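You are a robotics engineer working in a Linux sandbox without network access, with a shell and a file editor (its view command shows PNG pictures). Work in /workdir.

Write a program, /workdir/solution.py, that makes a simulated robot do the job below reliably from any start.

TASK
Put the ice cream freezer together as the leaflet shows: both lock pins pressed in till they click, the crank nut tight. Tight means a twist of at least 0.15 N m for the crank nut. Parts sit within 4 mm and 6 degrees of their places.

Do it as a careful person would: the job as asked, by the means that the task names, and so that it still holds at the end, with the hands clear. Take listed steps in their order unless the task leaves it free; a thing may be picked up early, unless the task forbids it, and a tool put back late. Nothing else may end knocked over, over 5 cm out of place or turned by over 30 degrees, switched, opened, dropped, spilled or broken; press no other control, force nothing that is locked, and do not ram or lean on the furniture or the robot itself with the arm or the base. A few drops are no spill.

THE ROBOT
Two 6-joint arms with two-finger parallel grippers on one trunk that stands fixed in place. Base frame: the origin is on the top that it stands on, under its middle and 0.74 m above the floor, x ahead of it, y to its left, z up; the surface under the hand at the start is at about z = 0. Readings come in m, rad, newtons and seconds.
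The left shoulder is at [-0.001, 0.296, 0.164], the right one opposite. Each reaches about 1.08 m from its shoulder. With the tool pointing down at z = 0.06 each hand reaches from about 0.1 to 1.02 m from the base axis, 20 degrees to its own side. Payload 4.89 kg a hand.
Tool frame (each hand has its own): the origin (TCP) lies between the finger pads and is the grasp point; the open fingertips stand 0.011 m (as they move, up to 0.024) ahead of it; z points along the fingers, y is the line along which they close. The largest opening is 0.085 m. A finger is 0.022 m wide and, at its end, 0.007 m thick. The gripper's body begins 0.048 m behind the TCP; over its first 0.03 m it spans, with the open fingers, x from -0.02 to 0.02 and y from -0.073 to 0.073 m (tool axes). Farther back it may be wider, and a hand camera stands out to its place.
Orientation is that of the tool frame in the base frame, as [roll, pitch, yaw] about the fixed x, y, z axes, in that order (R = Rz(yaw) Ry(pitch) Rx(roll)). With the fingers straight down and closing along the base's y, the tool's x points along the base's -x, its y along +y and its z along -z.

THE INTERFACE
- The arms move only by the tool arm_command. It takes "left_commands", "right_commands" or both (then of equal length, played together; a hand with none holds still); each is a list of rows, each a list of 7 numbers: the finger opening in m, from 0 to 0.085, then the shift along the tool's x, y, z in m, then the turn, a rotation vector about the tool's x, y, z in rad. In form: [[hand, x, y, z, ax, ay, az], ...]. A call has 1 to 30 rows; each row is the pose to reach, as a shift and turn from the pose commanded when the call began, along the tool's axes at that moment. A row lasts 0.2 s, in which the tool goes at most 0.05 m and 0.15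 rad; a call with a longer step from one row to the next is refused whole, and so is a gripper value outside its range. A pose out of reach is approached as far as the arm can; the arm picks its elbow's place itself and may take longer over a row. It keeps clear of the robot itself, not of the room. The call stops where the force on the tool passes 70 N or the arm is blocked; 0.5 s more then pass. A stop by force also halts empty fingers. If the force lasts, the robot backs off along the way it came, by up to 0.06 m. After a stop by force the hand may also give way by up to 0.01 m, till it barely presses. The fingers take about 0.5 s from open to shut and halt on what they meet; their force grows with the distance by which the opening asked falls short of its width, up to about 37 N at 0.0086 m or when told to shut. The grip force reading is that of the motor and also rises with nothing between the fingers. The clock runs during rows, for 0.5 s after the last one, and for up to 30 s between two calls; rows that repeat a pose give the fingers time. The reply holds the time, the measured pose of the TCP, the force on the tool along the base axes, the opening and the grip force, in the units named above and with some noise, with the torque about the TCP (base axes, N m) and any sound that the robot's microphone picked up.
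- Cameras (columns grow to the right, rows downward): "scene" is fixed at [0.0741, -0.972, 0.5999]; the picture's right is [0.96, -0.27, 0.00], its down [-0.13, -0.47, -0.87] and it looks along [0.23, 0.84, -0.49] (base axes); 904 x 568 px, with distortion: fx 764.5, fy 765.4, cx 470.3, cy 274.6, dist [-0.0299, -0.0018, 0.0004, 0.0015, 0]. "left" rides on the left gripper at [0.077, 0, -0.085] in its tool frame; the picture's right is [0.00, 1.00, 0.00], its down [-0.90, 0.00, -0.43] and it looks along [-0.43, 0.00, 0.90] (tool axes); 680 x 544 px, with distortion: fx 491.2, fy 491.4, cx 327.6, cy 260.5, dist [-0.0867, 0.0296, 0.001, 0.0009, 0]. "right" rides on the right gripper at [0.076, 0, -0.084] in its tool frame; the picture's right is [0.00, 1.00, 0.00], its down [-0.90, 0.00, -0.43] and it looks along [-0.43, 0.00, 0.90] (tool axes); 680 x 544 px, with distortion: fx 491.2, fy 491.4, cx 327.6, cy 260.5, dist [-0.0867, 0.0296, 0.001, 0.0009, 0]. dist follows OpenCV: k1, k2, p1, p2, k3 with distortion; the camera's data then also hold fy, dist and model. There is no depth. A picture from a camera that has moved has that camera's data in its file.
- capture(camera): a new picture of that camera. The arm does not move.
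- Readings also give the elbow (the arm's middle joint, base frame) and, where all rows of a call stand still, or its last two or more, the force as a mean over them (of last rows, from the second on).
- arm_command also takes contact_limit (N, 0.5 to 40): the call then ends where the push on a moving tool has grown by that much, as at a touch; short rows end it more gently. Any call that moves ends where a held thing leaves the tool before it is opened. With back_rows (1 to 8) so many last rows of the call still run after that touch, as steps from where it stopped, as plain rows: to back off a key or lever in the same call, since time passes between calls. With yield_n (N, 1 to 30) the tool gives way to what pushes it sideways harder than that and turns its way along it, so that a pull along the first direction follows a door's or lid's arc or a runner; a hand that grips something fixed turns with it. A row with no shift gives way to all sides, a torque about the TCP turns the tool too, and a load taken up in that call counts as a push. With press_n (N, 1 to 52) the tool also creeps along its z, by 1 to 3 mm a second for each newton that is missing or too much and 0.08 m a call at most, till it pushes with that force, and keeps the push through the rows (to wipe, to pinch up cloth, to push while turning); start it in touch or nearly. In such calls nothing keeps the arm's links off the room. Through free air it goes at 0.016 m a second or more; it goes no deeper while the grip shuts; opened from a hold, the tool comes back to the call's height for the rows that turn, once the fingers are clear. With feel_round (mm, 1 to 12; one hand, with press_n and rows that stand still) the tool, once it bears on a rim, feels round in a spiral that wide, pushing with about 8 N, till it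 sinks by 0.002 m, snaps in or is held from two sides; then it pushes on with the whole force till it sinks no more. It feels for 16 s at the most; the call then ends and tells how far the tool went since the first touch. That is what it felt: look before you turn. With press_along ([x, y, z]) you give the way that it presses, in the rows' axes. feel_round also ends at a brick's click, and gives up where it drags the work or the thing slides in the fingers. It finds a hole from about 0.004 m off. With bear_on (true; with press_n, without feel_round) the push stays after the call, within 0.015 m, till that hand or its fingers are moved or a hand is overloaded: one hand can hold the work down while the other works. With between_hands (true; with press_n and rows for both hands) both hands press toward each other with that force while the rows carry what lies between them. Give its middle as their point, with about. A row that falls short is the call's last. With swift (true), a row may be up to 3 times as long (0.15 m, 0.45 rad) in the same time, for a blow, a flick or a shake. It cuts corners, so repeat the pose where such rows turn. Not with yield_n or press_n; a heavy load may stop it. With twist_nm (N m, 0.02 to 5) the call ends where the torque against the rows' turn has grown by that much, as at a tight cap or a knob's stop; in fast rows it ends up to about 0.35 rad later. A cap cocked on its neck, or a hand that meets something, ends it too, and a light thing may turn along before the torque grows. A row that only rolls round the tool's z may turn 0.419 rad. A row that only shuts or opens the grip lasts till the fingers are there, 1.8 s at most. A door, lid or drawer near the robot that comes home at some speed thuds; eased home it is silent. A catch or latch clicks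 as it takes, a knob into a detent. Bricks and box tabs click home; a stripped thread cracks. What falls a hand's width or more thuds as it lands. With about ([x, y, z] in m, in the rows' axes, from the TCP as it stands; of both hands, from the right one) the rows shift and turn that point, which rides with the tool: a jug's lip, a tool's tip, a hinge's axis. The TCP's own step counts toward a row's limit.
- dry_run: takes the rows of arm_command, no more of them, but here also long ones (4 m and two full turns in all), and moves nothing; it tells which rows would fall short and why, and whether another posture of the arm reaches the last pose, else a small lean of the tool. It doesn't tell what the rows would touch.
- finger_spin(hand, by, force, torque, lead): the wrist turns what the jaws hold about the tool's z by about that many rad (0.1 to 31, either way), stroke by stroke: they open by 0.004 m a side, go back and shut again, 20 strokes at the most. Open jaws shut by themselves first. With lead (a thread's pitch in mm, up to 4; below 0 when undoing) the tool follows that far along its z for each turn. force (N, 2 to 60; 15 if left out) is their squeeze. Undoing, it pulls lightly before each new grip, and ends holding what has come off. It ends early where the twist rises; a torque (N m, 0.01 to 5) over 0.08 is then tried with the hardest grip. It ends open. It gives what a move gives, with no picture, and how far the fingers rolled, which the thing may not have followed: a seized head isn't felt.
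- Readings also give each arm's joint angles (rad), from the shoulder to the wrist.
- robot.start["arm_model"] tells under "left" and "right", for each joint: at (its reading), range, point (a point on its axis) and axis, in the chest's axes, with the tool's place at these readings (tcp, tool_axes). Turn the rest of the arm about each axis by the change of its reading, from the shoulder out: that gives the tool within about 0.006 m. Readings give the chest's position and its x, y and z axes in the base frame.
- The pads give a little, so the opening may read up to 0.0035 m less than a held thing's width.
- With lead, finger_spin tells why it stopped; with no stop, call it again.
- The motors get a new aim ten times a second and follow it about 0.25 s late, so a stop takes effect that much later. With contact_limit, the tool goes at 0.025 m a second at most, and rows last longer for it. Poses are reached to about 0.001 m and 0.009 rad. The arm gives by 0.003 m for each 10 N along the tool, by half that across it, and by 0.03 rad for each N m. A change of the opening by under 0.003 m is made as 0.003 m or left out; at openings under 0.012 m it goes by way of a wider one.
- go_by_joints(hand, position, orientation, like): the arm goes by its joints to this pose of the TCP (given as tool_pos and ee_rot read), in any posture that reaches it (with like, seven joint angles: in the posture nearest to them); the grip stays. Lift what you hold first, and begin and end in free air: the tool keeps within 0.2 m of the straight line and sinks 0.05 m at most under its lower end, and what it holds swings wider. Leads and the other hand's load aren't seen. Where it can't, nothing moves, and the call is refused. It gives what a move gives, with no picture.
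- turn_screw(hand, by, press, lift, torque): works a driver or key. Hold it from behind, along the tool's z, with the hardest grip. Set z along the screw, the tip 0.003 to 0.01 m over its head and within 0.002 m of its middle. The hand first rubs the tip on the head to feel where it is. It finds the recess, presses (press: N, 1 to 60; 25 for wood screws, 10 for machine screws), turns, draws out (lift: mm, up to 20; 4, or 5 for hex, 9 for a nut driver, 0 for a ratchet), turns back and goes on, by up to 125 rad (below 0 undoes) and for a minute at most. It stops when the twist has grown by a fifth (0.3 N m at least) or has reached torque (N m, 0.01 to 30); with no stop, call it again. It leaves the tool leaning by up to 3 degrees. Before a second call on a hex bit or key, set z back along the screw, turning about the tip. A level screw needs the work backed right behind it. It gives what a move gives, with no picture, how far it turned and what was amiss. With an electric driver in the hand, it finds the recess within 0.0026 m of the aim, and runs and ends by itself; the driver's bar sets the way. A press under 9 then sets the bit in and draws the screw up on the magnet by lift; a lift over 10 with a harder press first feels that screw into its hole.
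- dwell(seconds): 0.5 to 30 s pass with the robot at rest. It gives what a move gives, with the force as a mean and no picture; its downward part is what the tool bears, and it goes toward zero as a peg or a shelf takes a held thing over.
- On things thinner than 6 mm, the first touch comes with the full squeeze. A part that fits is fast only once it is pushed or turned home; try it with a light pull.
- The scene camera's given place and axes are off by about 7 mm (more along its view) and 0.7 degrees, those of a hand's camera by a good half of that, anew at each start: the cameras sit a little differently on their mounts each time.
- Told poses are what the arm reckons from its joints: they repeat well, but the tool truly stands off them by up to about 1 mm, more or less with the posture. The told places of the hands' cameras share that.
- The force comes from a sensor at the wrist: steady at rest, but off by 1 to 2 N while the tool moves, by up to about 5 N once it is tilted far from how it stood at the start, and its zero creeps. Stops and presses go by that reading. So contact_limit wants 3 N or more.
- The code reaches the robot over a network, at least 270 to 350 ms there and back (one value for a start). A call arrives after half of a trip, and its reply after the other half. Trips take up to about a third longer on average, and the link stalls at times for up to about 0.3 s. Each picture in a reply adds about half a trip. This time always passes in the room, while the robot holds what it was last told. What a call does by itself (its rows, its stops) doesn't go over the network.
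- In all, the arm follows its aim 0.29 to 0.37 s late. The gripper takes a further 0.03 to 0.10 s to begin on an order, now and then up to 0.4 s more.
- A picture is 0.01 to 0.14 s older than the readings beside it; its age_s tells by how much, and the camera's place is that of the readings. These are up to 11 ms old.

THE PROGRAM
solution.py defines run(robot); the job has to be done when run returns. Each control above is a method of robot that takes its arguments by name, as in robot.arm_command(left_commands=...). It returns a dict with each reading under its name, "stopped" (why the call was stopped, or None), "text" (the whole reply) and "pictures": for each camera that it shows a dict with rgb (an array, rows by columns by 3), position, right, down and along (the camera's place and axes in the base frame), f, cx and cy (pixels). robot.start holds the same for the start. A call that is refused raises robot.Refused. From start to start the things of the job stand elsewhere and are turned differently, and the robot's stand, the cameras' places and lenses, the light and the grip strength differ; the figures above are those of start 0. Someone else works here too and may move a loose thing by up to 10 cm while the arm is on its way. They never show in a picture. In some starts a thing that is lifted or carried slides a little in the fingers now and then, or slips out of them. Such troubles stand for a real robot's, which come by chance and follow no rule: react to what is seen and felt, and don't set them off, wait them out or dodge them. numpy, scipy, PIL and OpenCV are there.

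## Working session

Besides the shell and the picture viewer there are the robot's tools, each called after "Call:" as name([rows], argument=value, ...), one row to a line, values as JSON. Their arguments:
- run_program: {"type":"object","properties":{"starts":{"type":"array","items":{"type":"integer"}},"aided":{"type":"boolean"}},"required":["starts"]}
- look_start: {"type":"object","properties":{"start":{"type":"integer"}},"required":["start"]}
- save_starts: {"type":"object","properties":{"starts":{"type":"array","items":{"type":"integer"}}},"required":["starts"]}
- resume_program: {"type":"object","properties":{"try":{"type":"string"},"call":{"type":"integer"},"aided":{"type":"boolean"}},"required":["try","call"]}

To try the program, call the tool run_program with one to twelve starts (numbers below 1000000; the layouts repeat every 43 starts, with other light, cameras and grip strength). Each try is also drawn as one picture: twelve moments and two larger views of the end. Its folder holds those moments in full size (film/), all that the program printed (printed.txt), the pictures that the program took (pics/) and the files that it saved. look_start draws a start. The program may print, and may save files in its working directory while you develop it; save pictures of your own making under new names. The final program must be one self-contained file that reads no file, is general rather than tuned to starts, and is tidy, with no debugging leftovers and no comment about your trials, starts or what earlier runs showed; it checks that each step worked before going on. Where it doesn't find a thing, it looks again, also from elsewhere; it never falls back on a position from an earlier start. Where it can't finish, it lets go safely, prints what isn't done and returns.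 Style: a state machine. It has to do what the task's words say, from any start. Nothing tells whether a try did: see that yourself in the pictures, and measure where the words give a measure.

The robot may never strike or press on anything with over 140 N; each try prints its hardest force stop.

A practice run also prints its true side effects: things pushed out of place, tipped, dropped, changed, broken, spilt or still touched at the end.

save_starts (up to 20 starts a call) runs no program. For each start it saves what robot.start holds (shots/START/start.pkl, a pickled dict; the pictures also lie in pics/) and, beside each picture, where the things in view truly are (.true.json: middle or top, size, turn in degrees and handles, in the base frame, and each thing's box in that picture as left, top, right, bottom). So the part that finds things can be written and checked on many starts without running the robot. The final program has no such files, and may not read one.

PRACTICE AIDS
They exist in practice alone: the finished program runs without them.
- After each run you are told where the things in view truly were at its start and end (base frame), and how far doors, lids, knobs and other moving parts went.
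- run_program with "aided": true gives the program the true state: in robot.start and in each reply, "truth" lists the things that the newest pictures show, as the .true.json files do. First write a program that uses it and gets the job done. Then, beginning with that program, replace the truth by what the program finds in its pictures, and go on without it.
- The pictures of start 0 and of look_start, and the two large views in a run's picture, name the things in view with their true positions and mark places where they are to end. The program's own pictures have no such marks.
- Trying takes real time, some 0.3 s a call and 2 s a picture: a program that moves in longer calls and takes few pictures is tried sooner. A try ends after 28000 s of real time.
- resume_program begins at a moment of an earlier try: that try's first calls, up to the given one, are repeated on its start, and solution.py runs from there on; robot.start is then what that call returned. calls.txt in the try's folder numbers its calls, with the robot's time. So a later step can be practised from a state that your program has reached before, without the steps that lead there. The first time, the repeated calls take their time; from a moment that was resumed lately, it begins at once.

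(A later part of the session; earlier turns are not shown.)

```bash
cd /workdir && cat src/e_vision.py src/f_search.py
```

```text
# ------------------------------------------------------------------- pictures

def sampled(image, pixels):
    """An image's values at pixel positions (n, m, 2)."""
    return cv2.remap(image, pixels.astype(np.float32), None, cv2.INTER_LINEAR, borderMode=cv2.BORDER_REPLICATE)


class View:
    """A picture of a hand camera, with where it was taken from."""

    def __init__(self, picture, arm):
        axes = np.stack([picture[axis] for axis in ('right', 'down', 'along')], 1)
        self.arm = arm
        self.tool = frame(arm.tool[:3, 3], Rotation.from_matrix(axes @ CAMERA[:3, :3].T).as_rotvec())
        self.lens = np.array([[picture['f'], 0, picture['cx']], [0, picture['fy'], picture['cy']], [0, 0, 1]])
        self.distortion = np.array(picture['dist'], float)
        self.image = picture['rgb'].astype(np.float32)
        self.size = np.array(self.image.shape[1::-1])
        self.robot = arm.solids(camera=False) + arm.partner.solids() + Room.POLE
        self.load = placed(arm.load, arm.tool)

    @property
    def pose(self):
        return self.tool @ self.arm.mount

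    def project(self, points):
        """The pixels of points, and which of them lie in the picture."""
        local = mapped(inverse(self.pose), points)
        x, y = np.moveaxis(local[..., :2] / np.maximum(local[..., 2:], 1e-3), -1, 0)
        k1, k2, p1, p2, k3 = self.distortion
        square = np.minimum(x * x + y * y, 2)
        radial = 1 + square * (k1 + square * (k2 + square * k3))
        pixels = np.stack([x * radial + 2 * p1 * x * y + p2 * (square + 2 * x * x),
                           y * radial + 2 * p2 * x * y + p1 * (square + 2 * y * y)], -1)
        pixels = pixels * self.lens.diagonal()[:2] + self.lens[:2, 2]
        return pixels, (local[..., 2] > 0.02) & ((pixels > 3) & (pixels < self.size - 4)).all(-1)

    def sights(self, step):
        """For a grid of pixels, the points where their rays meet the table or end far off."""
        grid = np.stack(np.meshgrid(*(np.arange(0.0, size, step) for size in self.size)), -1)
        plane = cv2.undistortPoints(grid.reshape(-1, 1, 2), self.lens, self.distortion).reshape(grid.shape)
        rays = np.dstack([plane, np.ones(grid.shape[:2])]) @ self.pose[:3, :3].T
        return self.pose[:3, 3] + rays * self.pose[2, 3] / np.maximum(-rays[..., 2:], 0.1)

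    def shows(self, points, solids):
        """Which points are in the picture and behind neither the robot, its load, nor these solids."""
        inside = self.project(points)[1]
        if inside.any():
            inside[inside] = ~hidden(self.robot + self.load + solids, self.pose[:3, 3], points[inside])
        return inside

    def edges_across(self, pixels, tangents, reach):
        """Offsets (n, 5) along the normals of the clearest edges within reach, and how clear they are."""
        normals = tangents[:, ::-1] * (1, -1)
        offsets = np.arange(-np.ceil(reach) - 2, np.ceil(reach) + 2.1, 0.5)
        across = pixels[:, None] + normals[:, None] * offsets[:, None]
        profile = np.mean([sampled(self.image, across + tangents[:, None] * t) for t in (-1.5, 0, 1.5)], 0)
        slope = np.linalg.norm(ndimage.gaussian_filter1d(profile, 1.4, axis=1, order=1), axis=2)
        contrast = slope / (ndimage.gaussian_filter1d(profile.mean(2), 3, axis=1) + 30)
        before, here, after = slope[:, 2:-4], slope[:, 3:-3], slope[:, 4:-2]
        peaks = np.where((here > before) & (here >= after), contrast[:, 3:-3], 0)
        exact = offsets[3:-3] + 0.25 * (before - after) / np.minimum(before + after - 2 * here, -1e-6)
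        best = np.argsort(-peaks, 1)[:, :5]
        peaks = np.take_along_axis(peaks, best, 1) ** 2
        return np.take_along_axis(exact, best, 1), peaks / (peaks + 0.04 ** 2)


# -------------------------------------------------------------- matching edges

def freedom(across, up, tilt, spin):
    """How far a thing may be off (mm, degrees), as spreads of its six small motions."""
    return np.diag([across * MM, across * MM, up * MM, tilt * DEG, tilt * DEG, spin * DEG])


def edge_evidence(things, views, others, pivot, spread, widest):
    """For the visible edge points: how they move with the things, and the edges found near them."""
    solids = others + [solid for thing in things for solid in thing.solids()]
    found = []
    for view in views:
        outlines = [thing.outline(view.pose[:3, 3]) for thing in things]
        points, tangents = (np.vstack(part) for part in zip(*outlines))
        seen = np.flatnonzero(view.shows(points, solids))
        if things[0].lying and not things[0].model.small:    # a circle seen edge on must not count many times
            seen = seen[np.unique(view.project(points[seen])[0] // 8, axis=0, return_index=True)[1]]
        if len(seen) < 6:
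            continue
        points, tangents = points[seen], tangents[seen]
        pixels = view.project(points)[0]
        along = unit(view.project(points + 1e-4 * tangents)[0] - pixels)
        motions = spread[:3].T + np.cross(spread[3:].T, (points - pivot)[:, None])
        moves = (view.project(points[:, None] + 0.01 * motions)[0] - pixels[:, None]) / 0.01
        rates = (moves * (along[:, ::-1] * (1, -1))[:, None]).sum(2)
        reach = np.clip(2.5 * np.linalg.norm(rates, axis=1).max() * widest, 3, 45)
        found.append((rates, *view.edges_across(pixels, along, reach)))
    return [np.vstack(part) for part in zip(*found)]


def agreement(steps, rates, offsets, clearness, tolerance):
    """How well each found edge agrees with its edge point after each of some steps."""
    misses = offsets - (steps @ rates.T)[..., None]
    return clearness * np.exp(-0.5 * np.minimum((misses / tolerance) ** 2, 50))


@dataclass
class Match:
    share: float = 0.0   # of the visible edge points, how many lie on an edge
    count: int = 0       # how many are visible

    @property
    def merit(self):
        return (self.share - 0.3) * self.count

    @property
    def trust(self):
        """The share, discounted where few points are visible."""
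        return 0.3 + self.merit / (self.count + 20)


def fit(things, views, others, spread, blur=1.0, pivot=None):
    """Move things as one body, within the spread, till their edges lie on those in the pictures.

    Others are solids that may hide them; blur is how many pixels an edge may be off.
    """
    chance = np.random.default_rng(0)
    pivot = things[0].position.copy() if pivot is None else pivot
    gone = np.zeros(spread.shape[1])
    for widest in (1, 0.3, 0):
        evidence = edge_evidence(things, views, others, pivot, spread, widest)
        if not evidence:
            return Match()
        rates, offsets, _ = evidence
        coarse = max(np.linalg.norm(rates, axis=1).mean() * widest / 3, 1.3 * blur)
        steps = chance.normal(size=(300 if widest else 1, len(gone))) * widest
        steps[0] = 0
        steps = steps[np.argsort(-agreement(steps, *evidence, coarse).max(2).sum(1))[:10]]
        for tolerance in np.geomspace(coarse, 0.8 * blur, 8):
            weights = agreement(steps, *evidence, tolerance)
            weights /= (weights.sum(2, keepdims=True) + 0.15) * max(tolerance, blur) ** 2
            normal = (rates.T * weights.sum(2)[:, None]) @ rates + np.eye(len(gone))
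            steps = np.linalg.solve(normal, ((weights * offsets).sum(2) @ rates - gone)[..., None])[..., 0]
        scores = agreement(steps, *evidence, blur).max(2).sum(1)
        best = np.argmax(scores - 0.5 * ((steps + gone) ** 2).sum(1))
        motion = spread @ steps[best]
        for thing in things:
            thing.pose = frame(pivot + motion[:3], motion[3:]) @ frame(-pivot) @ thing.pose
        pivot, gone = pivot + motion[:3], gone + steps[best]
        match = Match(scores[best] / len(rates), len(rates))
    return match


def calibrate(arm, views):
    """Find where a hand's camera really sits, from where its open fingers appear."""
    view = copy.copy(views[0])
    view.image, view.robot = np.mean([other.image for other in views], 0), []
    fingers = Thing(FINGERS, view.tool.copy())
    eye = view.pose
    match = fit([fingers], [view], [], np.kron(np.eye(2), eye[:3, :3]) @ freedom(2.5, 6, 0.5, 0.5), 0.35)
    arm.mount = inverse(fingers.pose) @ eye
    return match


# -------------------------------------------------------------- finding things

CELL = 0.004
TABLE_X, TABLE_Y = np.arange(-0.08, 0.92, CELL), np.arange(-0.72, 0.84, CELL)


def colour_maps(image):
    """How much each pixel shows each colour, judged against the table, which fills most of a picture."""
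    logs = np.log(cv2.GaussianBlur(image, (0, 0), 1) + 8)
    red, green, blue = np.moveaxis(logs - np.median(logs[::4, ::4], (0, 1)), 2, 0)
    warm, cold, light = red - green, blue - green, (red + green + blue) / 3
    slope = np.hypot(*np.gradient(light))
    ruddy = ramp(warm, 0.08, 0.18) * ramp(warm, 0.6, 0.45)
    return {'green': ramp(warm, -0.12, -0.3) * ramp(cold, 0.35, 0.15),
            'blue': ramp(cold, 0.25, 0.45) * ramp(warm, -0.05, -0.2),
            'red': ramp(warm, 0.45, 0.75),
            'brass': ramp(cold, -0.28, -0.5) * ramp(warm, 0.7, 0.5),
            'wood': ruddy * ramp(cold, -0.1, -0.2),
            'brown': ruddy * ramp(cold, -0.32, -0.2),
            'dark': ramp(light, -0.3, -0.9) * ramp(np.abs(warm), 0.3, 0.15),
            'edged': ramp(cv2.GaussianBlur(slope, (0, 0), 1.5), 0.015, 0.06),
            'table': ramp(np.abs(warm), 0.25, 0.15) * ramp(cold, 0.42, 0.3) * ramp(light, -0.9, -0.6)}


class Mosaic:
    """What some views show, laid out over the table, except for what is already accounted for."""

    def __init__(self, views):
        self.views = views
        self.colours = [colour_maps(view.image) for view in views]
        self.sights = [view.sights(4) for view in views]
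        self.covered = [hidden(view.robot + view.load, view.pose[:3, 3], sights.reshape(-1, 3))
                        for view, sights in zip(views, self.sights)]
        self.right_end, self.left_end, self.front_end = self.table_ends()

    def on_table(self, x, y):
        return (x > -0.03) & (x < self.front_end) & (y > self.right_end) & (y < self.left_end)

    def cover(self, solids):
        for view, sights, covered in zip(self.views, self.sights, self.covered):
            covered |= hidden(solids, view.pose[:3, 3], sights.reshape(-1, 3))

    def layer(self, colour, height):
        """How much of a colour the views show at a height over each cell; NaN where none looks."""
        cells = np.stack(np.broadcast_arrays(TABLE_X[:, None], TABLE_Y, height), -1)
        total = weight = 0
        for view, colours, sights, covered in zip(self.views, self.colours, self.sights, self.covered):
            pixels, inside = view.project(cells)
            free = 1 - cv2.dilate(covered.reshape(sights.shape[:2]).astype(np.float32), None)
            seen = inside * sampled(free, pixels / 4)
            total, weight = total + seen * sampled(colours[colour], pixels), weight + seen
        return np.where(weight > 0.3, total / np.maximum(weight, 0.3), np.nan).astype(np.float32)

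    def candidates(self, model, rest):
        """The poses in which the colours best suit a model that lies in this way, with their scores."""
        colours, pose = model.colours_in(rest), model.resting(*rest)
        if rest in model.falls:
            pose = frame(-mapped(pose, spots(model.outline(UP))).mean(0) * (1, 1, 0)) @ pose
        groups, layers = [], {}
        for name, points in colours.items():
            group = []
            for point in mapped(pose, points):
                key = name, max(round(point[2] / CELL), 0)
                if key not in layers:
                    layer = self.layer(name.split()[-1], key[1] * CELL)
                    layer = np.nan_to_num(1 - layer, nan=0.7) if 'not' in name else np.nan_to_num(layer, nan=0.2)
                    layers[key] = np.pad(layer, 60)
                group.append((point, layers[key]))
            groups.append(group)
        period, radius = (2 * np.pi, 0.07) if rest in model.falls else (model.period, model.radius)
        headings = np.arange(0, period or 0.01, 1.5 * CELL / radius)
        scores = np.ones((len(headings), len(TABLE_X), len(TABLE_Y)), np.float32)
        for score, angle in zip(scores, headings):
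            turn = yawed(angle)[:2, :3] / CELL
            for group in groups:
                corners = [np.rint(turn @ point).astype(int) + 60 for point, _ in group]
                score *= sum(layer[i:i + len(TABLE_X), j:j + len(TABLE_Y)]
                             for (i, j), (_, layer) in zip(corners, group)) / len(group)
        scores = ndimage.gaussian_filter(scores * self.on_table(TABLE_X[:, None], TABLE_Y), (0.5, 0.6, 0.6), mode='wrap')
        window = (2 * int(len(headings) / (period or 1) / 2) + 1, 7, 7)
        peaks = np.argwhere((scores == ndimage.maximum_filter(scores, window, mode='wrap'))
                            & (scores > max(0.12, 0.6 * scores.max())))
        return [(scores[k, i, j], shift(TABLE_X[i], TABLE_Y[j]) @ yawed(headings[k]) @ pose)
                for k, i, j in sorted(peaks, key=lambda peak: -scores[tuple(peak)])[:8]]

    def table_ends(self):
        """Where the table is seen to end: to the right, to the left and ahead."""
        table = self.layer('table', 0)

        def end(strip, places, least):
            beyond = (places > least) & (np.nansum(strip, 0) <= 0.5 * np.isfinite(strip).sum(0))
            return places[beyond].min(initial=places.max())
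        across = table[(TABLE_X > 0.15) & (TABLE_X < 0.7)]
        return (-end(across, -TABLE_Y, 0.5), end(across, TABLE_Y, 0.55),
                end(table[:, np.abs(TABLE_Y) < 0.5].T, TABLE_X, 0.7))


def hollowness(can, views, others):
    """Whether the end that is taken for a can's mouth looks hollow (up to 1) or flat (down to -1)."""
    points = mapped(can.pose, spots(circle(15, 128.5, 6), circle(28, 128.5, 12), circle(38, 128.5, 18)))
    total, weight = 0, 0.1
    for view in views:
        facing = unit(view.pose[:3, 3] - points[0]) @ can.pose[:3, 2]
        seen = view.shows(points, others)
        if facing > 0.2 and seen.sum() > 3:
            logs = np.log(view.image.mean(2) + 8)
            values = sampled(logs, view.project(points[None, seen])[0]) - np.median(logs)
            hollow = max(ramp(values.std(), 0.07, 0.17), ramp(values.mean(), -0.7, -1.2))
            total, weight = total + (2 * hollow - 1) * facing * seen.mean(), weight + facing * seen.mean()
    return total / weight


def recognise(thing, views, others, across, upset):
    """Try the ways in which a thing may lie about where it is thought to be, and keep the best.

    The way that it is thought to lie gives way only to a clearly better one. If it may have been
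    upset, it may also lie in its fallen ways, or aslant on something.
    """
    model = thing.model
    middle = next(iter(model.colours_in(thing.rest).values())).mean(0)
    place = mapped(thing.pose, middle) * (1, 1, 0)
    floors = {0}
    for solid in others:
        top = solid.pose[2, 3] + solid.half[2]
        if solid.pose[2, 2] > 0.99 and top < 0.035 and model.small \
                and solid.distance(place[None] + UP * solid.pose[2, 3])[0] < 0.008:
            floors.add(round(top / (2 * MM)) * 2 * MM)
    tries = []
    for rest, floor in itertools.product(model.ways_to_lie(upset), floors):
        if not model.small and rest[0] != thing.rest[0]:
            continue
        if rest[0] % 180 == 0:
            turns, tilt = {0, model.period / 2}, 0.01
            spin = min(6 * MM / model.radius / DEG, 20) if model.period else 0.01
        elif model.small:
            turns, tilt, spin = np.arange(12) * 30 * DEG, 0.01, 20
        else:
            turns, tilt, spin = (0,), 2 * bool(model.period), 4
        for turn in turns:
            pose = yawed(thing.bearing + turn) @ model.resting(*rest)
            trial = Thing(model, frame(place - mapped(pose, middle) * (1, 1, 0) + UP * floor) @ pose)
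            favour = 1.2 if displacement(thing, trial) < 3 * MM else 1
            pivot = mapped(trial.pose, middle) if trial.lying and not model.small else None
            match = fit([trial], views, others, freedom(across, 1, tilt, spin), 1.2, pivot)
            tries.append((match.merit * favour, match, trial))
    _, match, best = max(tries, key=lambda entry: entry[0])
    thing.pose = best.pose
    if model is CAN and thing.lying:
        flipped = Thing(CAN, thing.pose @ shift(z=128 * MM) @ frame(turn=(np.pi, 0, 0)))
        if hollowness(flipped, views, others) > hollowness(thing, views, others) + 0.2:
            thing.pose = flipped.pose
    elif upset and not model.small and match.trust < 0.6:
        spread = freedom(across, 8, 5, 3 if model.period else 0.01)
        aslant = fit([best], views, others, spread, 1.2, mapped(best.pose, middle))
        if aslant.trust > match.trust + 0.1:
            thing.pose, match = best.pose, aslant
    return match


def search(mosaic, model, others, upset=False):
    """The thing of this model that the mosaic's views show, if there is one."""
    best, least = None, 1.65
    for rest in model.rests[:1] if model.small else model.ways_to_lie(upset):
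        for score, pose in mosaic.candidates(model, rest):
            thing = Thing(model, pose)
            match = recognise(thing, mosaic.views, others, 5, upset)
            quality = score + 0.2 * (rest in model.falls) + 2 * match.trust
            if quality > least and (not thing.fallen or mosaic.on_table(*thing.skin().T[:2]).all()):
                best, least = thing, quality
    return best
```

```bash
cd /workdir && cat src/g_plan.py; cat dev/debug.py
```

```text
# ------------------------------------------------------------------- planning

@dataclass(frozen=True)
class Grip:
    """Where the fingers take a part (mm)."""
    width: float
    low: float           # the stretch of its axis that the pads may cover
    high: float
    offset: float = 0    # from the axis to the middle between the pads
    stride: float = 15   # degrees between the directions in which they may close
    play: float = 3.5    # by how much the opening may then differ from the width
    along: float = 0     # where that axis lies along the part's x

    def ends(self, thing):
        return mapped(thing.pose, np.array([(self.along, 0, self.low), (self.along, 0, self.high)]) * MM)


GRIPS = {CAN: Grip(3, 100, 128, offset=44.5, play=2), DASHER: Grip(12, 140, 184), LID: Grip(32, 13.5, 30),
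         BRIDGE: Grip(50, 1.5, 18), PIN: Grip(22, 2, 15.5), BUSH: Grip(30, 12, 25),
         CRANK: Grip(25, 1.5, 14), NUT: Grip(29, 4, 22, stride=45)}
LYING_GRIPS = {**GRIPS, CAN: Grip(7, 108, 128, offset=42.5, play=5), DASHER: Grip(12, 120, 170),
               CRANK: Grip(23, 22, 46, along=75)}


@dataclass(frozen=True)
class Step:
    """One step of the leaflet. Heights (mm) are those of the part's origin over the table."""
    model: Model
    clear: float         # from here on up it is clear of the freezer
    guide: Model         # what it meets first
    led: float           # down to here it follows the guide's axis
    base: Model          # what it ends in or on
    lowest: float        # the hand takes it down no farther
    highest: float       # and it must get at least this far
    seat: float
    along: float = 0     # its place along the bridge
    press: tuple = None  # to press it home: the fingers' opening, and the height of its face


STEPS = [Step(CAN, 200, TUB, 40, TUB, 11, 19, 16),
         Step(DASHER, 200, CAN, 40, CAN, 15, 23, 20),
         Step(LID, 240, DASHER, 185, CAN, 131, 141, 135, press=(18, 30)),
         Step(BRIDGE, 240, TUB, 200, TUB, 171, 178.5, 176),
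         Step(PIN, 226, BRIDGE, 206, TUB, 200, 208, 188, along=100, press=(0, 20)),
         Step(PIN, 226, BRIDGE, 206, TUB, 200, 208, 188, along=-100, press=(0, 20)),
         Step(BUSH, 240, DASHER, 199, BRIDGE, 188, 191.5, 180, press=(16, 23)),
         Step(CRANK, 240, DASHER, 215, DASHER, 201, 208, 205),
         Step(NUT, 240, DASHER, 232, DASHER, 221, 227.5, 219)]

HOVER = 0.075
FORK = 0.03                          # the opening with which the crank's knob is held
LOOSE = 0.04                         # the opening between strokes on the nut
REGRIP = 0.224 + fingertip(0.029)    # the tool's height for a stroke
STROKE = 135 * DEG
STEEPEST = 64 * DEG                  # the hand's greatest slant
TILTS = np.array([-45, -30, -15, 0, 15, 30, 45, 60]) * DEG


@dataclass
class Plan:
    """How to take a thing, and where it is to go."""
    cost: float
    arm: Arm
    park: np.ndarray     # the other arm's posture meanwhile
    thing: Thing
    grip: Grip
    tool: np.ndarray     # where the tool grips it
    opening: float       # of the fingers, as they come and go
    target: np.ndarray   # the thing's pose when it is let go
    step: Step = None    # None if it is only set down elsewhere
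    track: list = None   # if it is rolled there between the open fingers: its motions on the way


def hand_at(place, bearing, tilt=0.0):
    """The tool pointing down, tilted about the line along which the fingers close."""
    return frame(place) @ yawed(bearing) @ pitched(tilt) @ HAND_DOWN


def risks(arm, paths, width, park, without, margin=1.5 * MM):
    """What it costs in tight squeezes to take the tool along each path of poses; inf if it cannot be done."""
    paths = np.array(paths)
    joints = arm.linkage.solve(paths).reshape(*paths.shape[:2], 6)
    smooth = (np.abs(np.diff(joints, axis=1)) < 1).all((1, 2))
    joints[~smooth] = np.nan
    clearances = arm.clearances(joints.reshape(-1, 6), width, (), without, park)
    room, robot = clearances.reshape(len(paths), -1, 2).min(1).T
    costs = (2 * ramp(room, 0.009, 0.001) + 2 * ramp(robot, 0.005, -0.015)
             + 0.1 * np.abs(joints[:, 0, 5]) + ramp(np.abs(joints[:, 0, 4] - np.pi / 2), 0.7, 1.2))
    return np.where((room > margin) & (robot > margin - 0.0165), costs, np.inf)


def reaching(middle, floor, tilt, width, offset=0.0):
    """The tool, relative to a thing's middle, with the shut fingers' lowest corner at a floor."""
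    place = -PAD * np.sin(tilt), offset * MM, floor + PAD * abs(np.sin(tilt)) - middle[2]
    return hand_at(place, 0, tilt) @ shift(z=-fingertip(width * MM))


def grasps(thing):
    """Proper ways to take a thing: each a cost, a grip, an opening and some tool poses.

    Slant, a shallow grip and little room between the fingers and the thing cost more.
    """
    grip = (LYING_GRIPS if thing.lying else GRIPS)[thing.model]
    ends = grip.ends(thing)
    middle = ends.mean(0)
    floor = max(1.5 * MM, thing.skin()[:, 2].min() + 1.5 * MM, middle[2] - 17 * MM if thing.lying else ends[:, 2].min())
    for tilt, back, roll in itertools.product(TILTS, (0, 3, 6, 9), (0, -0.2, 0.2) if thing.lying else (0,)):
        tools = np.array([
            frame(middle) @ yawed(thing.bearing + turn * DEG) @ frame(turn=(roll, 0, 0))
            @ reaching(middle, floor, tilt, grip.width, offset) @ shift(z=-back * MM)
            for turn in range(0, 360, 180 if thing.lying else grip.stride) for offset in {grip.offset, -grip.offset}])
        depth = (fingertip(grip.width * MM) - mapped(inverse(tools[0]), middle)[2]) / MM
        for spare, extra in [(24, 0)] if thing.model is CAN else [(14, 0), (7, 0.6)]:
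            opening = (grip.width + spare) * MM
            balls = np.vstack([hand_balls((grip.width + 6) * MM)]
                              + [hand_balls(opening) - (0, 0, behind, 0) for behind in (0, 0.02, 0.04)])
            points = balls[:, :3] @ tools[:, :3, :3].transpose(0, 2, 1) + tools[:, None, :3, 3]
            fits = (gaps(thing.solids(), points, 0.05) - balls[:, 3]).min(1) > 1 * MM
            if depth > 2 and fits.any():
                cost = abs(tilt) * (0.1 if thing.lying else 0.9) + 7 / (depth + 1) - 0.6 + 0.05 * back + 3 * abs(roll)
                yield cost + extra, grip, opening, tools[fits]


def rough_grasps(thing):
    """Ways to take a lying thing from any side, good enough to get it out of a corner."""
    grip, skin = LYING_GRIPS[thing.model], thing.skin()
    middle, floor = grip.ends(thing).mean(0), max(skin[:, 2].min(), 0) + 2 * MM
    for turn, (aside, tilt) in itertools.product(np.arange(0, 360, 15) * DEG,
                                                 ((0, 0), (-4, 0), (4, 0), (0, -0.5), (0, 0.5))):
        tool = frame(middle) @ yawed(thing.bearing + turn) @ reaching(middle, floor, tilt, 0) @ shift(aside * MM)
        points = mapped(inverse(tool), skin)
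        across = points[np.abs(points[:, 0]) < 0.016, 1]
        width, tool = np.ptp(across) / MM, tool @ shift(y=(across.min() + across.max()) / 2)
        if width < 60:
            yield (3 + abs(np.sin(2 * turn)) + 0.1 * abs(aside) + 2 * abs(tilt),
                   replace(grip, width=width, play=width - 5), (width + 10) * MM, tool[None])


def approach(tool, distance=HOVER):
    """The poses on the way in along the fingers."""
    return [tool @ shift(z=-distance * share) for share in (1, 0.65, 0.35, 0.15, 0)]


def spun(targets, thing, tool):
    """Targets on the table, with a round thing spun such that the hand need not lean sideways."""
    if thing.model.period >= np.pi:
        return targets
    poses, costs = targets
    grasp = inverse(thing.pose) @ tool
    spin = -np.arctan2(grasp[1, 2], grasp[0, 2])
    return np.vstack([poses @ yawed(spin), poses @ yawed(spin + np.pi)]), np.tile(costs, 2)


def delivery(arm, park, thing, tool, opening, targets, step, margin=1.5 * MM):
    """The cheapest target to let a thing go at, if it is gripped by this tool pose; with the cost."""
    poses, costs = targets
    ends = poses @ inverse(thing.pose) @ tool
    slants = np.arccos(np.clip(-ends[:, 2, 2], -1, 1))
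    rise = (step.clear - step.seat) * MM + 0.02 if step else HOVER
    turns = np.arange(0, 230 if step and step.model is NUT else 1, 45) * DEG
    costs = np.where(slants < (STEEPEST if len(turns) == 1 else 5 * DEG), costs + 0.9 * slants ** 2, np.inf)
    tried = np.flatnonzero(np.isfinite(costs))
    if len(tried):
        paths = [[frame(UP * rise * share) @ end for share in (1, 0.6, 0.3)] + approach(end, 0.05)
                 + [end @ yawed(turn) for turn in turns[1:]] for end in ends[tried]]
        costs[tried] += risks(arm, paths, opening, park, [thing], margin)
    return poses[costs.argmin()], costs.min()


def allowed(arm, tool, banned):
    """Whether a tool pose is unlike the banned ones: arms with postures, in which a NaN stands for any angle."""
    return all((np.abs(arm.linkage.solve(tool) - posture) > 0.12).any() for other, posture in banned if other is arm)


def plan_move(room, thing, targets, step, rank, banned):
    """The best way to bring a thing to one of some targets (poses and costs), or None.

    The idle arm takes its park of this rank; banned lists the grasps that have failed.
    """
    parks = {arm: arm.partner.parks() for arm in room.arms}
    ways = [*grasps(thing), *(rough_grasps(thing) if thing.lying and step is None else [])]
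    options = [(cost + np.linalg.norm(thing.position - arm.linkage.shoulder), arm, *way)
               for cost, *way in ways for arm in room.arms if len(parks[arm]) > rank]
    best, least = None, np.inf
    for cost, arm, grip, opening, tools in sorted(options, key=lambda option: option[0]):
        if cost > least - 0.3:
            break
        park = parks[arm][rank]
        tools = tools[(tools[:, :3, 2] @ thing.pose[:3, 2] < -np.cos(STEEPEST)) | (step is None)]
        tools = [tool for tool in tools if allowed(arm, tool, banned)]
        if not tools:
            continue
        paths = [approach(tool) + [frame(UP * HOVER * share) @ tool for share in (0.3, 0.6, 1)] for tool in tools]
        totals = cost + risks(arm, paths, opening, park, [thing])
        for total, tool in sorted(zip(totals, tools), key=lambda entry: entry[0])[:12 if thing.model.period else 2]:
            if total < least - 0.2:
                goals = targets if step else spun(targets, thing, tool)
                target, more = delivery(arm, park, thing, tool, opening, goals, step)
                if total + more < least:
                    least = total + more
                    best = Plan(least, arm, park, thing, grip, tool, opening, target, step)
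    return best


def awkwardness(room, thing, poses):
    """What it would cost to come at the top end of a thing that lies in each of some poses."""
    things = [Thing(thing.model, pose) for pose in poses]
    paths = [approach(hand_at(LYING_GRIPS[thing.model].ends(there)[1] + 0.02 * UP, there.bearing, 45 * DEG))[::2]
             for there in things]
    return np.min([risks(arm, paths, 0.04, arm.partner.parks()[0], [thing]) for arm in room.arms], 0).clip(0, 4)


def free_places(room, thing, rest=None):
    """Poses, with costs, in which a thing could be set down where it is easy to take again.

    Unless a way to lie is given, it is the one nearest to the thing's present pose.
    """
    resting = thing.model.resting(*(rest or thing.rest))
    footprint = Thing(thing.model, resting).skin() * (1, 1, 0)
    middle = (footprint.min(0) + footprint.max(0)) / 2
    radius = np.linalg.norm(footprint - middle, axis=1).max()
    places = np.array([(x, y, 0.01) for x in np.arange(0.22, 0.6, 0.03) for y in np.arange(-0.46, 0.47, 0.03)])
    solids = room.obstacles([thing]) + Room.POLE
    spare = gaps(solids, places, 0.3) - radius
    headroom = gaps(solids, places + 0.13 * UP, 0.3) - radius
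    reach = np.min([np.linalg.norm((places - arm.linkage.shoulder)[:, :2], axis=1) for arm in room.arms], 0)
    costs = (2 * ramp(spare, 0.07, 0.02) + ramp(headroom, 0.11, 0.04) + 2 * ramp(reach, 0.36, 0.25)
             + np.linalg.norm(places - thing.position, axis=1))
    best = []
    for index in np.argsort(costs):
        if spare[index] > 0.02 and len(best) < 6 and all(
                np.linalg.norm(places[index] - places[other]) > 0.07 for other in best):
            best.append(index)
    poses = [shift(*places[index, :2]) @ yawed(turn * DEG) @ frame(-middle) @ resting
             for index in best for turn in range(0, 360, 30)]
    costs = np.repeat(costs[best], 12)
    if poses and Thing(thing.model, resting).lying:
        costs += awkwardness(room, thing, poses)
    return np.reshape(poses, (-1, 4, 4)), costs


def plan_onward(room, thing, targets, step, rank, banned):
    """The best way to fit a thing or, if it has fallen, to set it up first; or None."""
    if thing.fallen:
        targets, step = free_places(room, thing, thing.model.rests[0]), None
    return plan_move(room, thing, targets, step, rank, banned)


def rolling_tracks(room, can):
    """The clear ways to roll a lying can and then turn it on the spot, each a list of motions."""
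    middle, sideways = mapped(can.pose, 64 * MM * UP), unit(np.cross(UP, can.pose[:3, 2]))
    solids, skin = room.obstacles([can]) + Room.POLE, mapped(can.pose, CAN.solids[1].skin(0.012))
    least = min(gaps(solids, skin).min() - 2 * MM, 6 * MM)

    def clear(motion):
        x, y, _ = mapped(motion, middle)
        return gaps(solids, mapped(motion, skin), 0.02).min() > least and x > min(middle[0], 0.2) - 0.01 \
            and abs(y) < max(abs(middle[1]), 0.45) + 0.01
    for way, spin in itertools.product((1, -1), repeat=2):
        rolled = list(itertools.takewhile(clear, (frame(sideways * way * far) for far in np.arange(0, 0.3, 0.015))))
        for count in range(1, len(rolled) + 1, 2):
            turns = (rolled[count - 1] @ frame(middle, UP * spin * angle * DEG) @ frame(-middle)
                     for angle in range(6, 181, 6))
            turned = list(itertools.takewhile(clear, turns))
            for more in range(0, len(turned) + 1, 3):
                yield rolled[:count] + turned[:more]


def plan_roll(room, can, rank, banned):
    """The best way to roll a lying can, which is too thick to grip, till its mouth can be got at; or None."""
    now, tracks = can.pose, [track for track in rolling_tracks(room, can) if len(track) > 1]
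    if not tracks:
        return None
    poses = np.array([track[-1] @ now for track in tracks])
    spare = gaps(room.obstacles([can]), poses[:, :3, 3] + 64 * MM * poses[:, :3, 2], 0.2)
    costs = awkwardness(room, can, poses) + 0.02 * np.array([len(track) for track in tracks]) - 5 * spare
    places = mapped(now, np.outer((64, 44, 84, 24, 104), UP) * MM) + UP * (18 * MM + fingertip(OPEN))
    cages = [hand_at(place, can.bearing + turn) for place in places for turn in (0, np.pi)]
    plans = []
    for index in np.argsort(costs)[:40]:
        track, options = tracks[index], []
        paths = [approach(cage) + [motion @ cage for motion in track] + approach(track[-1] @ cage)[::-1]
                 for cage in cages]
        for arm in (arm for arm in room.arms if len(arm.partner.parks()) > rank):
            park = arm.partner.parks()[rank]
            totals = risks(arm, paths, OPEN, park, [can]) + 0.1 * np.arange(len(cages))
            options += [Plan(total + costs[index] + 4, arm, park, can, LYING_GRIPS[CAN], cage, OPEN, None, None, track)
                        for total, cage in zip(totals, cages) if np.isfinite(total) and allowed(arm, cage, banned)]
        if options:
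            plans.append(min(options, key=lambda plan: plan.cost))
            can.pose = poses[index]
            sequel = plan_onward(room, can, None, None, rank, [])
            can.pose = now
            plans[-1].cost += sequel.cost if sequel else 10
            if len(plans) == 8 or sequel and sequel.cost < 3:
                break
    return min(plans, key=lambda plan: plan.cost, default=None)


def plan_regrasp(room, thing, targets, step, rank, banned):
    """The best way to set a thing down such that it can be taken onward from there, or None."""
    if thing.model is CAN and thing.lying:
        return plan_roll(room, thing, rank, banned)
    now, plans = thing.pose, []
    for rest in sorted(thing.model.falls if thing.fallen else thing.model.rests):
        poses, costs = free_places(room, thing, rest)
        for _ in range(6 if len(poses) else 0):
            plan = plan_move(room, thing, (poses, costs), None, rank, banned)
            if plan is None:
                break
            thing.pose = plan.target
            sequel = plan_onward(room, thing, targets, step, rank, [])
            thing.pose = now
            plan.cost += sequel.cost if sequel else 10 + rest[0] / 20
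            plans.append(plan)
            if sequel and sequel.cost < 3:
                return min(plans, key=lambda plan: plan.cost)
            costs[np.abs(poses - plan.target)[:, :, 2:].max((1, 2)) < 0.05] = np.inf
    return min(plans, key=lambda plan: plan.cost, default=None)


def bracing(room, crank):
    """How one hand can hold a crank's knob between its open fingers while the other turns the nut.

    Gives the cost, the holding arm, its tool pose, and the other tool's pose at the start of a stroke.
    """
    forks = [crank.pose @ shift(0.075, 0, 0.035) @ hand_at((0, 0, 0), np.pi + turn * DEG, tilt * DEG)
             @ shift(z=-0.012) for turn in (0, -25, 25) for tilt in (-52, -60, -45)]
    starts = [hand_at((*crank.position[:2], REGRIP), turn * DEG) for turn in range(0, 360, 15)]
    strokes = [[start @ shift(z=-0.06)] + [start @ yawed(turn) for turn in np.linspace(0, STROKE, 5)]
               for start in starts]
    best = np.inf, None, None, None
    for arm in room.arms:
        costs = risks(arm, [approach(fork) for fork in forks], FORK, arm.partner.parks()[0], [crank])
        costs += 0.05 * np.arange(len(forks))
        for index in np.argsort(costs)[:3]:
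            if costs[index] < best[0] - 0.5:
                posture = arm.linkage.solve(forks[index])[0]
                totals = costs[index] + risks(arm.partner, strokes, LOOSE, posture, room.all_of(NUT) + [crank])
                if totals.min() < best[0]:
                    best = totals.min(), arm, forks[index], starts[totals.argmin()]
    return best


def viewpoints(arm, target, distance, turn, aim=0.0):
    """Postures from which the camera sees a point from above, the straightest first.

    The hand heads about as turn says; the point appears by the angle aim above the picture's middle.
    """
    options = [(slant, way, yaw) for slant in (0, 12, 24, 36) for way in range(0, 360 if slant else 1, 45)
               for yaw in range(-180, 180, 30)]
    options.sort(key=lambda option: option[0] + 0.25 * abs(option[2]))
    eyes = np.array([frame(target) @ yawed(way * DEG) @ pitched(slant * DEG) @ shift(z=distance)
                     @ yawed(turn + (yaw - way) * DEG) @ pitched(np.pi - aim) @ yawed(np.pi / 2)
                     for slant, way, yaw in options])
    for some in np.array_split(eyes, 8):
        postures = arm.linkage.solve(some @ inverse(CAMERA))
        clear = (arm.present_clearances(postures) >= TRAVEL_GAPS).all(1)
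        for eye, posture in zip(some[clear], postures[clear]):
            robot = arm.solids(posture, camera=False) + arm.partner.solids() + Room.POLE
            if not hidden(robot, eye[:3, 3], np.array([target]))[0]:
                yield posture


def lookout(arm, target, distance, turn, things=()):
    """Of the first few viewpoints, the one that shows the most of some things past what is held."""
    def worth(entry):
        rank, posture = entry
        tool = arm.linkage.chain(posture)[0][0]
        eye = tool @ CAMERA
        solids = arm.solids(posture, camera=False) + placed(arm.load, tool) + arm.room.solids([arm.held])
        total = 0
        for thing in things:
            points = thing.outline(eye[:3, 3])[0]
            local = mapped(inverse(eye), points)
            inside = (np.abs(local[:, :2]) < local[:, 2:] * (0.62, 0.5)).all(1)
            total += np.log(5 + (inside & ~hidden(solids, eye[:3, 3], points)).sum())
        return total - 0.03 * rank
    postures = viewpoints(arm, target, distance, turn, 17 * DEG if arm.held else 0)
    options = list(enumerate(itertools.islice(postures, 12 if things else 1)))
    if not options:
        raise NoWay(f'the {arm.name} camera has no view of a place')
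    return max(options, key=worth)[1]


# ===== debug wrapper (dev builds only) =====
import time as _time, pickle as _pickle, builtins as _b
def print(*a):
    s=' '.join(map(str,a)); open('log.txt','a').write(s+'\n')
    if s[:1] not in ' [' and not s.endswith('in place'): _b.print(s[:150])
_NAMES={'freezer tub':TUB,'cream can':CAN,'dasher':DASHER,'can lid':LID,'freezer bridge':BRIDGE,'bearing bush':BUSH,'lock pin':PIN,'freezer crank':CRANK,'crank nut':NUT,'leaflet':LEAFLET,'pin holder':HOLDER}
_MID={TUB:93.5,CAN:64,DASHER:104,LID:15,BRIDGE:9,BUSH:11.5,PIN:-2.5,CRANK:26,NUT:12,LEAFLET:133,HOLDER:15}
class _Rob:
    def __init__(s,r): s.r=r; s.start=r.start; s.Refused=r.Refused; s.n=0; s.truth=[]; s.t=0
    def __getattr__(s,k):
        def f(**kw):
            s.n+=1; r=getattr(s.r,k)(**kw)
            if k=='dry_run' and 'every row is in reach' not in r['text']: print(f'   #{s.n} dry',r['text'][:420].replace('\n',' '))
            if k=='capture': s.truth=r.get('truth',[])
            if k=='arm_command':
                s.t=r['time_s']; h='left' if 'left_commands' in kw else 'right'; o={a:b for a,b in kw.items() if 'commands' not in a and a!='press_along'}
                if r['stopped'] or r.get('heard') or 'press_n' in o:
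                    print(f"   #{s.n} {h[0]} {o} z{r[h+'_tool_pos'][2]*1e3:.1f} F{r[h+'_ft_force']} Tz{r[h+'_torque'][2]} w{r[h+'_width']} {r.get('heard') or ''} {(r['stopped'] or '')[11:95].replace('the force on the tool changed by as much as was asked','touch')}")
            return r
        return f
def _err(job,th):
    c=mapped(th.pose,(.0373*(th.model is CRANK),0,_MID[th.model]*MM)); ts=[t for t in job.robot.truth if _NAMES.get(t['name']) is th.model]
    if not ts: return f'{th.model.name[-4:]}:?t{lean(th.pose)/DEG:.1f}'
    t=min(ts,key=lambda t:np.linalg.norm(c-t['centre'])); e=(c-t['centre'])*1e3
    y=f" y{wrapped(heading(th.pose)-t['yaw']*DEG,th.model.period)/DEG:.1f}" if th.model.period>1 else ''
    return f"{th.model.name[-4:]}:({e[0]:.1f},{e[1]:.1f},{e[2]:.1f}) t{lean(th.pose)/DEG:.1f}/{t['tilt']}{y}"
_last=[]
_fit=fit
def fit(*a,**k):
    m=_fit(*a,**k); _last.append(m); return m
def _wrap(name,after):
    old=getattr(Job,name)
    def f(self,*a,**k):
        _last.clear(); pre=self.carrier.hold.copy() if self.carrier else None
        try: return old(self,*a,**k)
        finally: print(f'   #{self.robot.n} {name}',after(self,pre,*a))
    setattr(Job,name,f)
_ms=lambda ms:' '.join(f'{m.share:.2f}/{m.count}' for m in ms)
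def _dh(j,pre):
    d=j.carrier.hold@inverse(pre); return f'd{((j.carrier.hold-pre)[:3,3]*1e3).round(1)} r{(turn_of(d)/DEG).round(1)}'
_wrap('confirm',lambda j,pre,th,*a:_err(j,th)+' '+_ms([max(_last,key=lambda m:m.merit)]))
_wrap('sight_held',lambda j,pre,v:_err(j,j.carrier.held)+' '+_ms(_last)+' '+_dh(j,pre))
_wrap('sight_freezer',lambda j,pre,v,parts=():' '.join(_err(j,t) for t in [j.freezer[0],*parts])+' '+_ms(_last))
_wrap('check_seat',lambda j,pre,th,v:_err(j,th)+f' z{th.position[2]*1e3:.1f} '+_ms(_last))
_wrap('sight_crank',lambda j,pre,a:' '.join(_err(j,t) for t in j.freezer[-2:])+f' z{j.freezer[-1].position[2]*1e3:.1f} '+_ms(_last[-1:]))
def _state(name):
    old=getattr(Job,name)
    def f(self):
        t=_time.process_time(); n=self.robot.n
        if name=='choose': _save(self)
        try: return old(self)
        finally:
            p=self.plan; x=''
            if name in('choose','carry') and p:
                end=(p.thing.pose if p.target is None else p.target)@inverse(p.thing.pose)@(p.tool if name=='choose' else p.arm.tool); tl=lambda T: round(np.arctan2(T[2,0],-T[2,2])/DEG)
                x=f"{p.thing.model.name} {p.arm.name[0]}{'' if p.step else '*'} {tl(p.tool)}>{tl(end)} c{p.cost:.1f} at {p.thing.position.round(3)}"
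            if name=='align': x=_err(self,self.freezer[-1])
            print(f'[{name} #{n}-{self.robot.n} t{self.robot.t:.0f} cpu{_time.process_time()-t:.0f}] {x}')
            _dump(self,name)
    setattr(Job,name,f)
_LOOKS=[]
def _dump(j,name):
    _pickle.dump(({k:v for k,v in j.robot.start.items() if k!='pictures'},_LOOKS),open('looks.pkl','wb'))
_look=Arm.look
def look(self):
    v=_look(self); R=self.room
    _LOOKS.append(dict(n=self.robot.n,arm=self.name,tool=v.tool,lens=v.lens,dist=v.distortion,mount=self.mount,truth=self.robot.truth,
        arms={a.name:(a.tool,a.joints,a.width) for a in R.arms},held=R.things.index(self.held) if self.held else None,
        things=[(t.model.name,t.pose.copy()) for t in R.things]))
    return v
Arm.look=look
for _s in State:
    if _s is not State.END: _state(_s.name.lower())
_STATES={}
def _save(j):
    R=j.room
    _STATES[j.robot.n]=dict(start={k:v for k,v in j.robot.start.items() if k not in('pictures','truth')},done=j.done,walls=(R.left_wall,R.front_wall),
        things=[(t.model.name,t.pose.copy()) for t in R.things],freezer=[R.things.index(t) for t in j.freezer],arms=[(a.mount,a.opening) for a in j.arms])
    _pickle.dump(_STATES,open('states.pkl','wb'))
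_DROPS={}   # model -> (rise, turn vector in the thing's frame): test drops
_carry=Job.carry
def _drop(self):
    arm=self.carrier; th=arm.held
    if th.model in _DROPS and self.plan.step:
        rise,turn=_DROPS.pop(th.model); arm.slide(shift(z=rise)@arm.tool)
        for sign in (1,-1):
            try: arm.travel(arm.tool@pitched(sign*turn*DEG)); break
            except Trouble: print('   no tilt')
        arm.held=None; arm.grip(min(arm.width+.03,OPEN)); raise Lost('TEST DROP')
    return _carry(self)
Job.carry=_drop
_LATE=set()   # models let fall just above their place
_lower=Job.lower
def _late(self,arm,tool,highest):
    if arm.held.model in _LATE:
        _LATE.discard(arm.held.model); arm.held=None; arm.grip(self.plan.opening); raise Lost('TEST DROP LATE')
    return _lower(self,arm,tool,highest)
Job.lower=_late
_wrap('inspect',lambda j,pre:_ms([max(_last or[Match()],key=lambda m:m.merit)]))
_RESUME=None
def run(robot):
    rob=_Rob(robot)
    if _RESUME is None: return Job(rob).run()
    n,S=_pickle.loads(bytes.fromhex(_RESUME)); rob.n=n
    rob.start={**S['start'],**rob.dwell(seconds=.5)}; rob.start['pictures']={h:rob.capture(camera=h)['pictures'][h] for h in('left','right')}
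    j=Job(rob); R=j.room; M={m.name:m for m in _NAMES.values()}; j.uncalibrated={}; j.done=S['done']; R.left_wall,R.front_wall=S['walls']; R.unseen=[]
    R.things=[Thing(M[a],b) for a,b in S['things']]; j.freezer=[R.things[i] for i in S['freezer']]
    for a,(m,o) in zip(j.arms,S['arms']): a.mount,a.opening=m,o
    first=[True]; old=j.survey
    j.survey=lambda: State.CHOOSE if first and first.pop() else old()
    j.run()
```

```bash
cd /workdir && cat dev/looks.py dev/x17.py; sed -n 74,82p runs/041_start22/calls.txt | cut -c1-260; export OMP_NUM_THREADS=1; python3 dev/x17.py 041_start22 72 80 333 337 2>&1 | tail -5
```

```text
import sys; sys.path.insert(0,'/workdir/dev')
from data import *
MODELS={m.name:m for m in NAMES.values()}
def looks(run):
    """views of a dev run: dict call number -> (view, room, truth things)"""
    d=glob.glob(f'/workdir/runs/{run}*')[0]; st,L=pickle.load(open(d+'/looks.pkl','rb')); rb=Rb(); rb.start=st
    pics=sorted(glob.glob(d+'/pics/*.png'),key=lambda f:int(os.path.basename(f).split('_')[0])); pics=pics[len(pics)-len(L):]
    mounts={l['arm']:l['mount'] for l in L}; out={}
    for l,f in zip(L,pics):
        room=Room(); room.unseen=[]; A={h:Arm(rb,h,room) for h in('left','right')}
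        for h,a in A.items(): a.tool,a.joints,a.width=l['arms'][h]; a.mount=mounts.get(h,CAMERA)
        room.things=[Thing(MODELS[n],p) for n,p in l['things']]; a=A[l['arm']]
        if l['held'] is not None: a.take(room.things[l['held']])
        v=View.__new__(View); v.arm=a; v.tool=l['tool']; v.lens=l['lens']; v.distortion=l['dist']; v.file=f; v.size=np.array([680,544])
        v.image=cv2.imread(f)[...,::-1].astype(np.float32); v.robot=a.solids(camera=False)+a.partner.solids()+Room.POLE; v.load=placed(a.load,a.tool)
        v.room=room; v.truth=[true_thing(t) for t in uniq(l['truth'])]; v.n=l['n']; out[l['n']]=v
    return out
def crop(v,things,k=3,others=(),size=None,mark=True):
    p=np.vstack([t.outline(v.pose[:3,3])[0] for t in things]); u,ins=v.project(p); u=u[ins]
    lo=np.maximum(u.min(0)-15,0).astype(int); hi=np.minimum(u.max(0)+15,v.size).astype(int)
    if size: k=min(size/(hi-lo).max(),8)
    v=copy.copy(v); v.load=[]
    im=draw(v,things if mark else [],others,k); return im[int(lo[1]*k):int(hi[1]*k),int(lo[0]*k):int(hi[0]*k)]
import sys; sys.path.insert(0,'/workdir/dev')
from looks import *
run=sys.argv[1]; ns=[int(a) for a in sys.argv[2:]]
V=looks(run); L={l['n']:l for l in pickle.load(open(glob.glob(f'/workdir/runs/{run}*')[0]+'/looks.pkl','rb'))[1]}
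ims=[]
for n in ns:
    v=V[n]; print(n,v.arm.name,v.tool[:3,3].round(4).tolist(),'z',v.tool[:3,2],'y',v.tool[:3,1]); 
    for t in uniq(L[n]['truth']): print('    ',t['name'],t['centre'],t['yaw'],t['tilt'])
    v.load=[]; ims.append(draw(v,v.room.things))
grid(ims,2)
74 130.1 s arm_command
75 130.4 s dry_run
76 134.3 s arm_command
77 135.9 s arm_command
78 136.2 s dry_run
79 138.9 s arm_command
80 139.2 s capture
81 140.2 s dry_run
82 144.1 s arm_command
     freezer crank [0.342, -0.5, 0.026] 26.0 0
     lock pin [0.503, -0.231, 0.011] 141.0 90
     lock pin [0.477, -0.104, 0.011] -75.0 90
     crank nut [0.342, -0.206, 0.012] -135.0 0
     leaflet [0.658, 0.036, 0.133] -89.0 0
```

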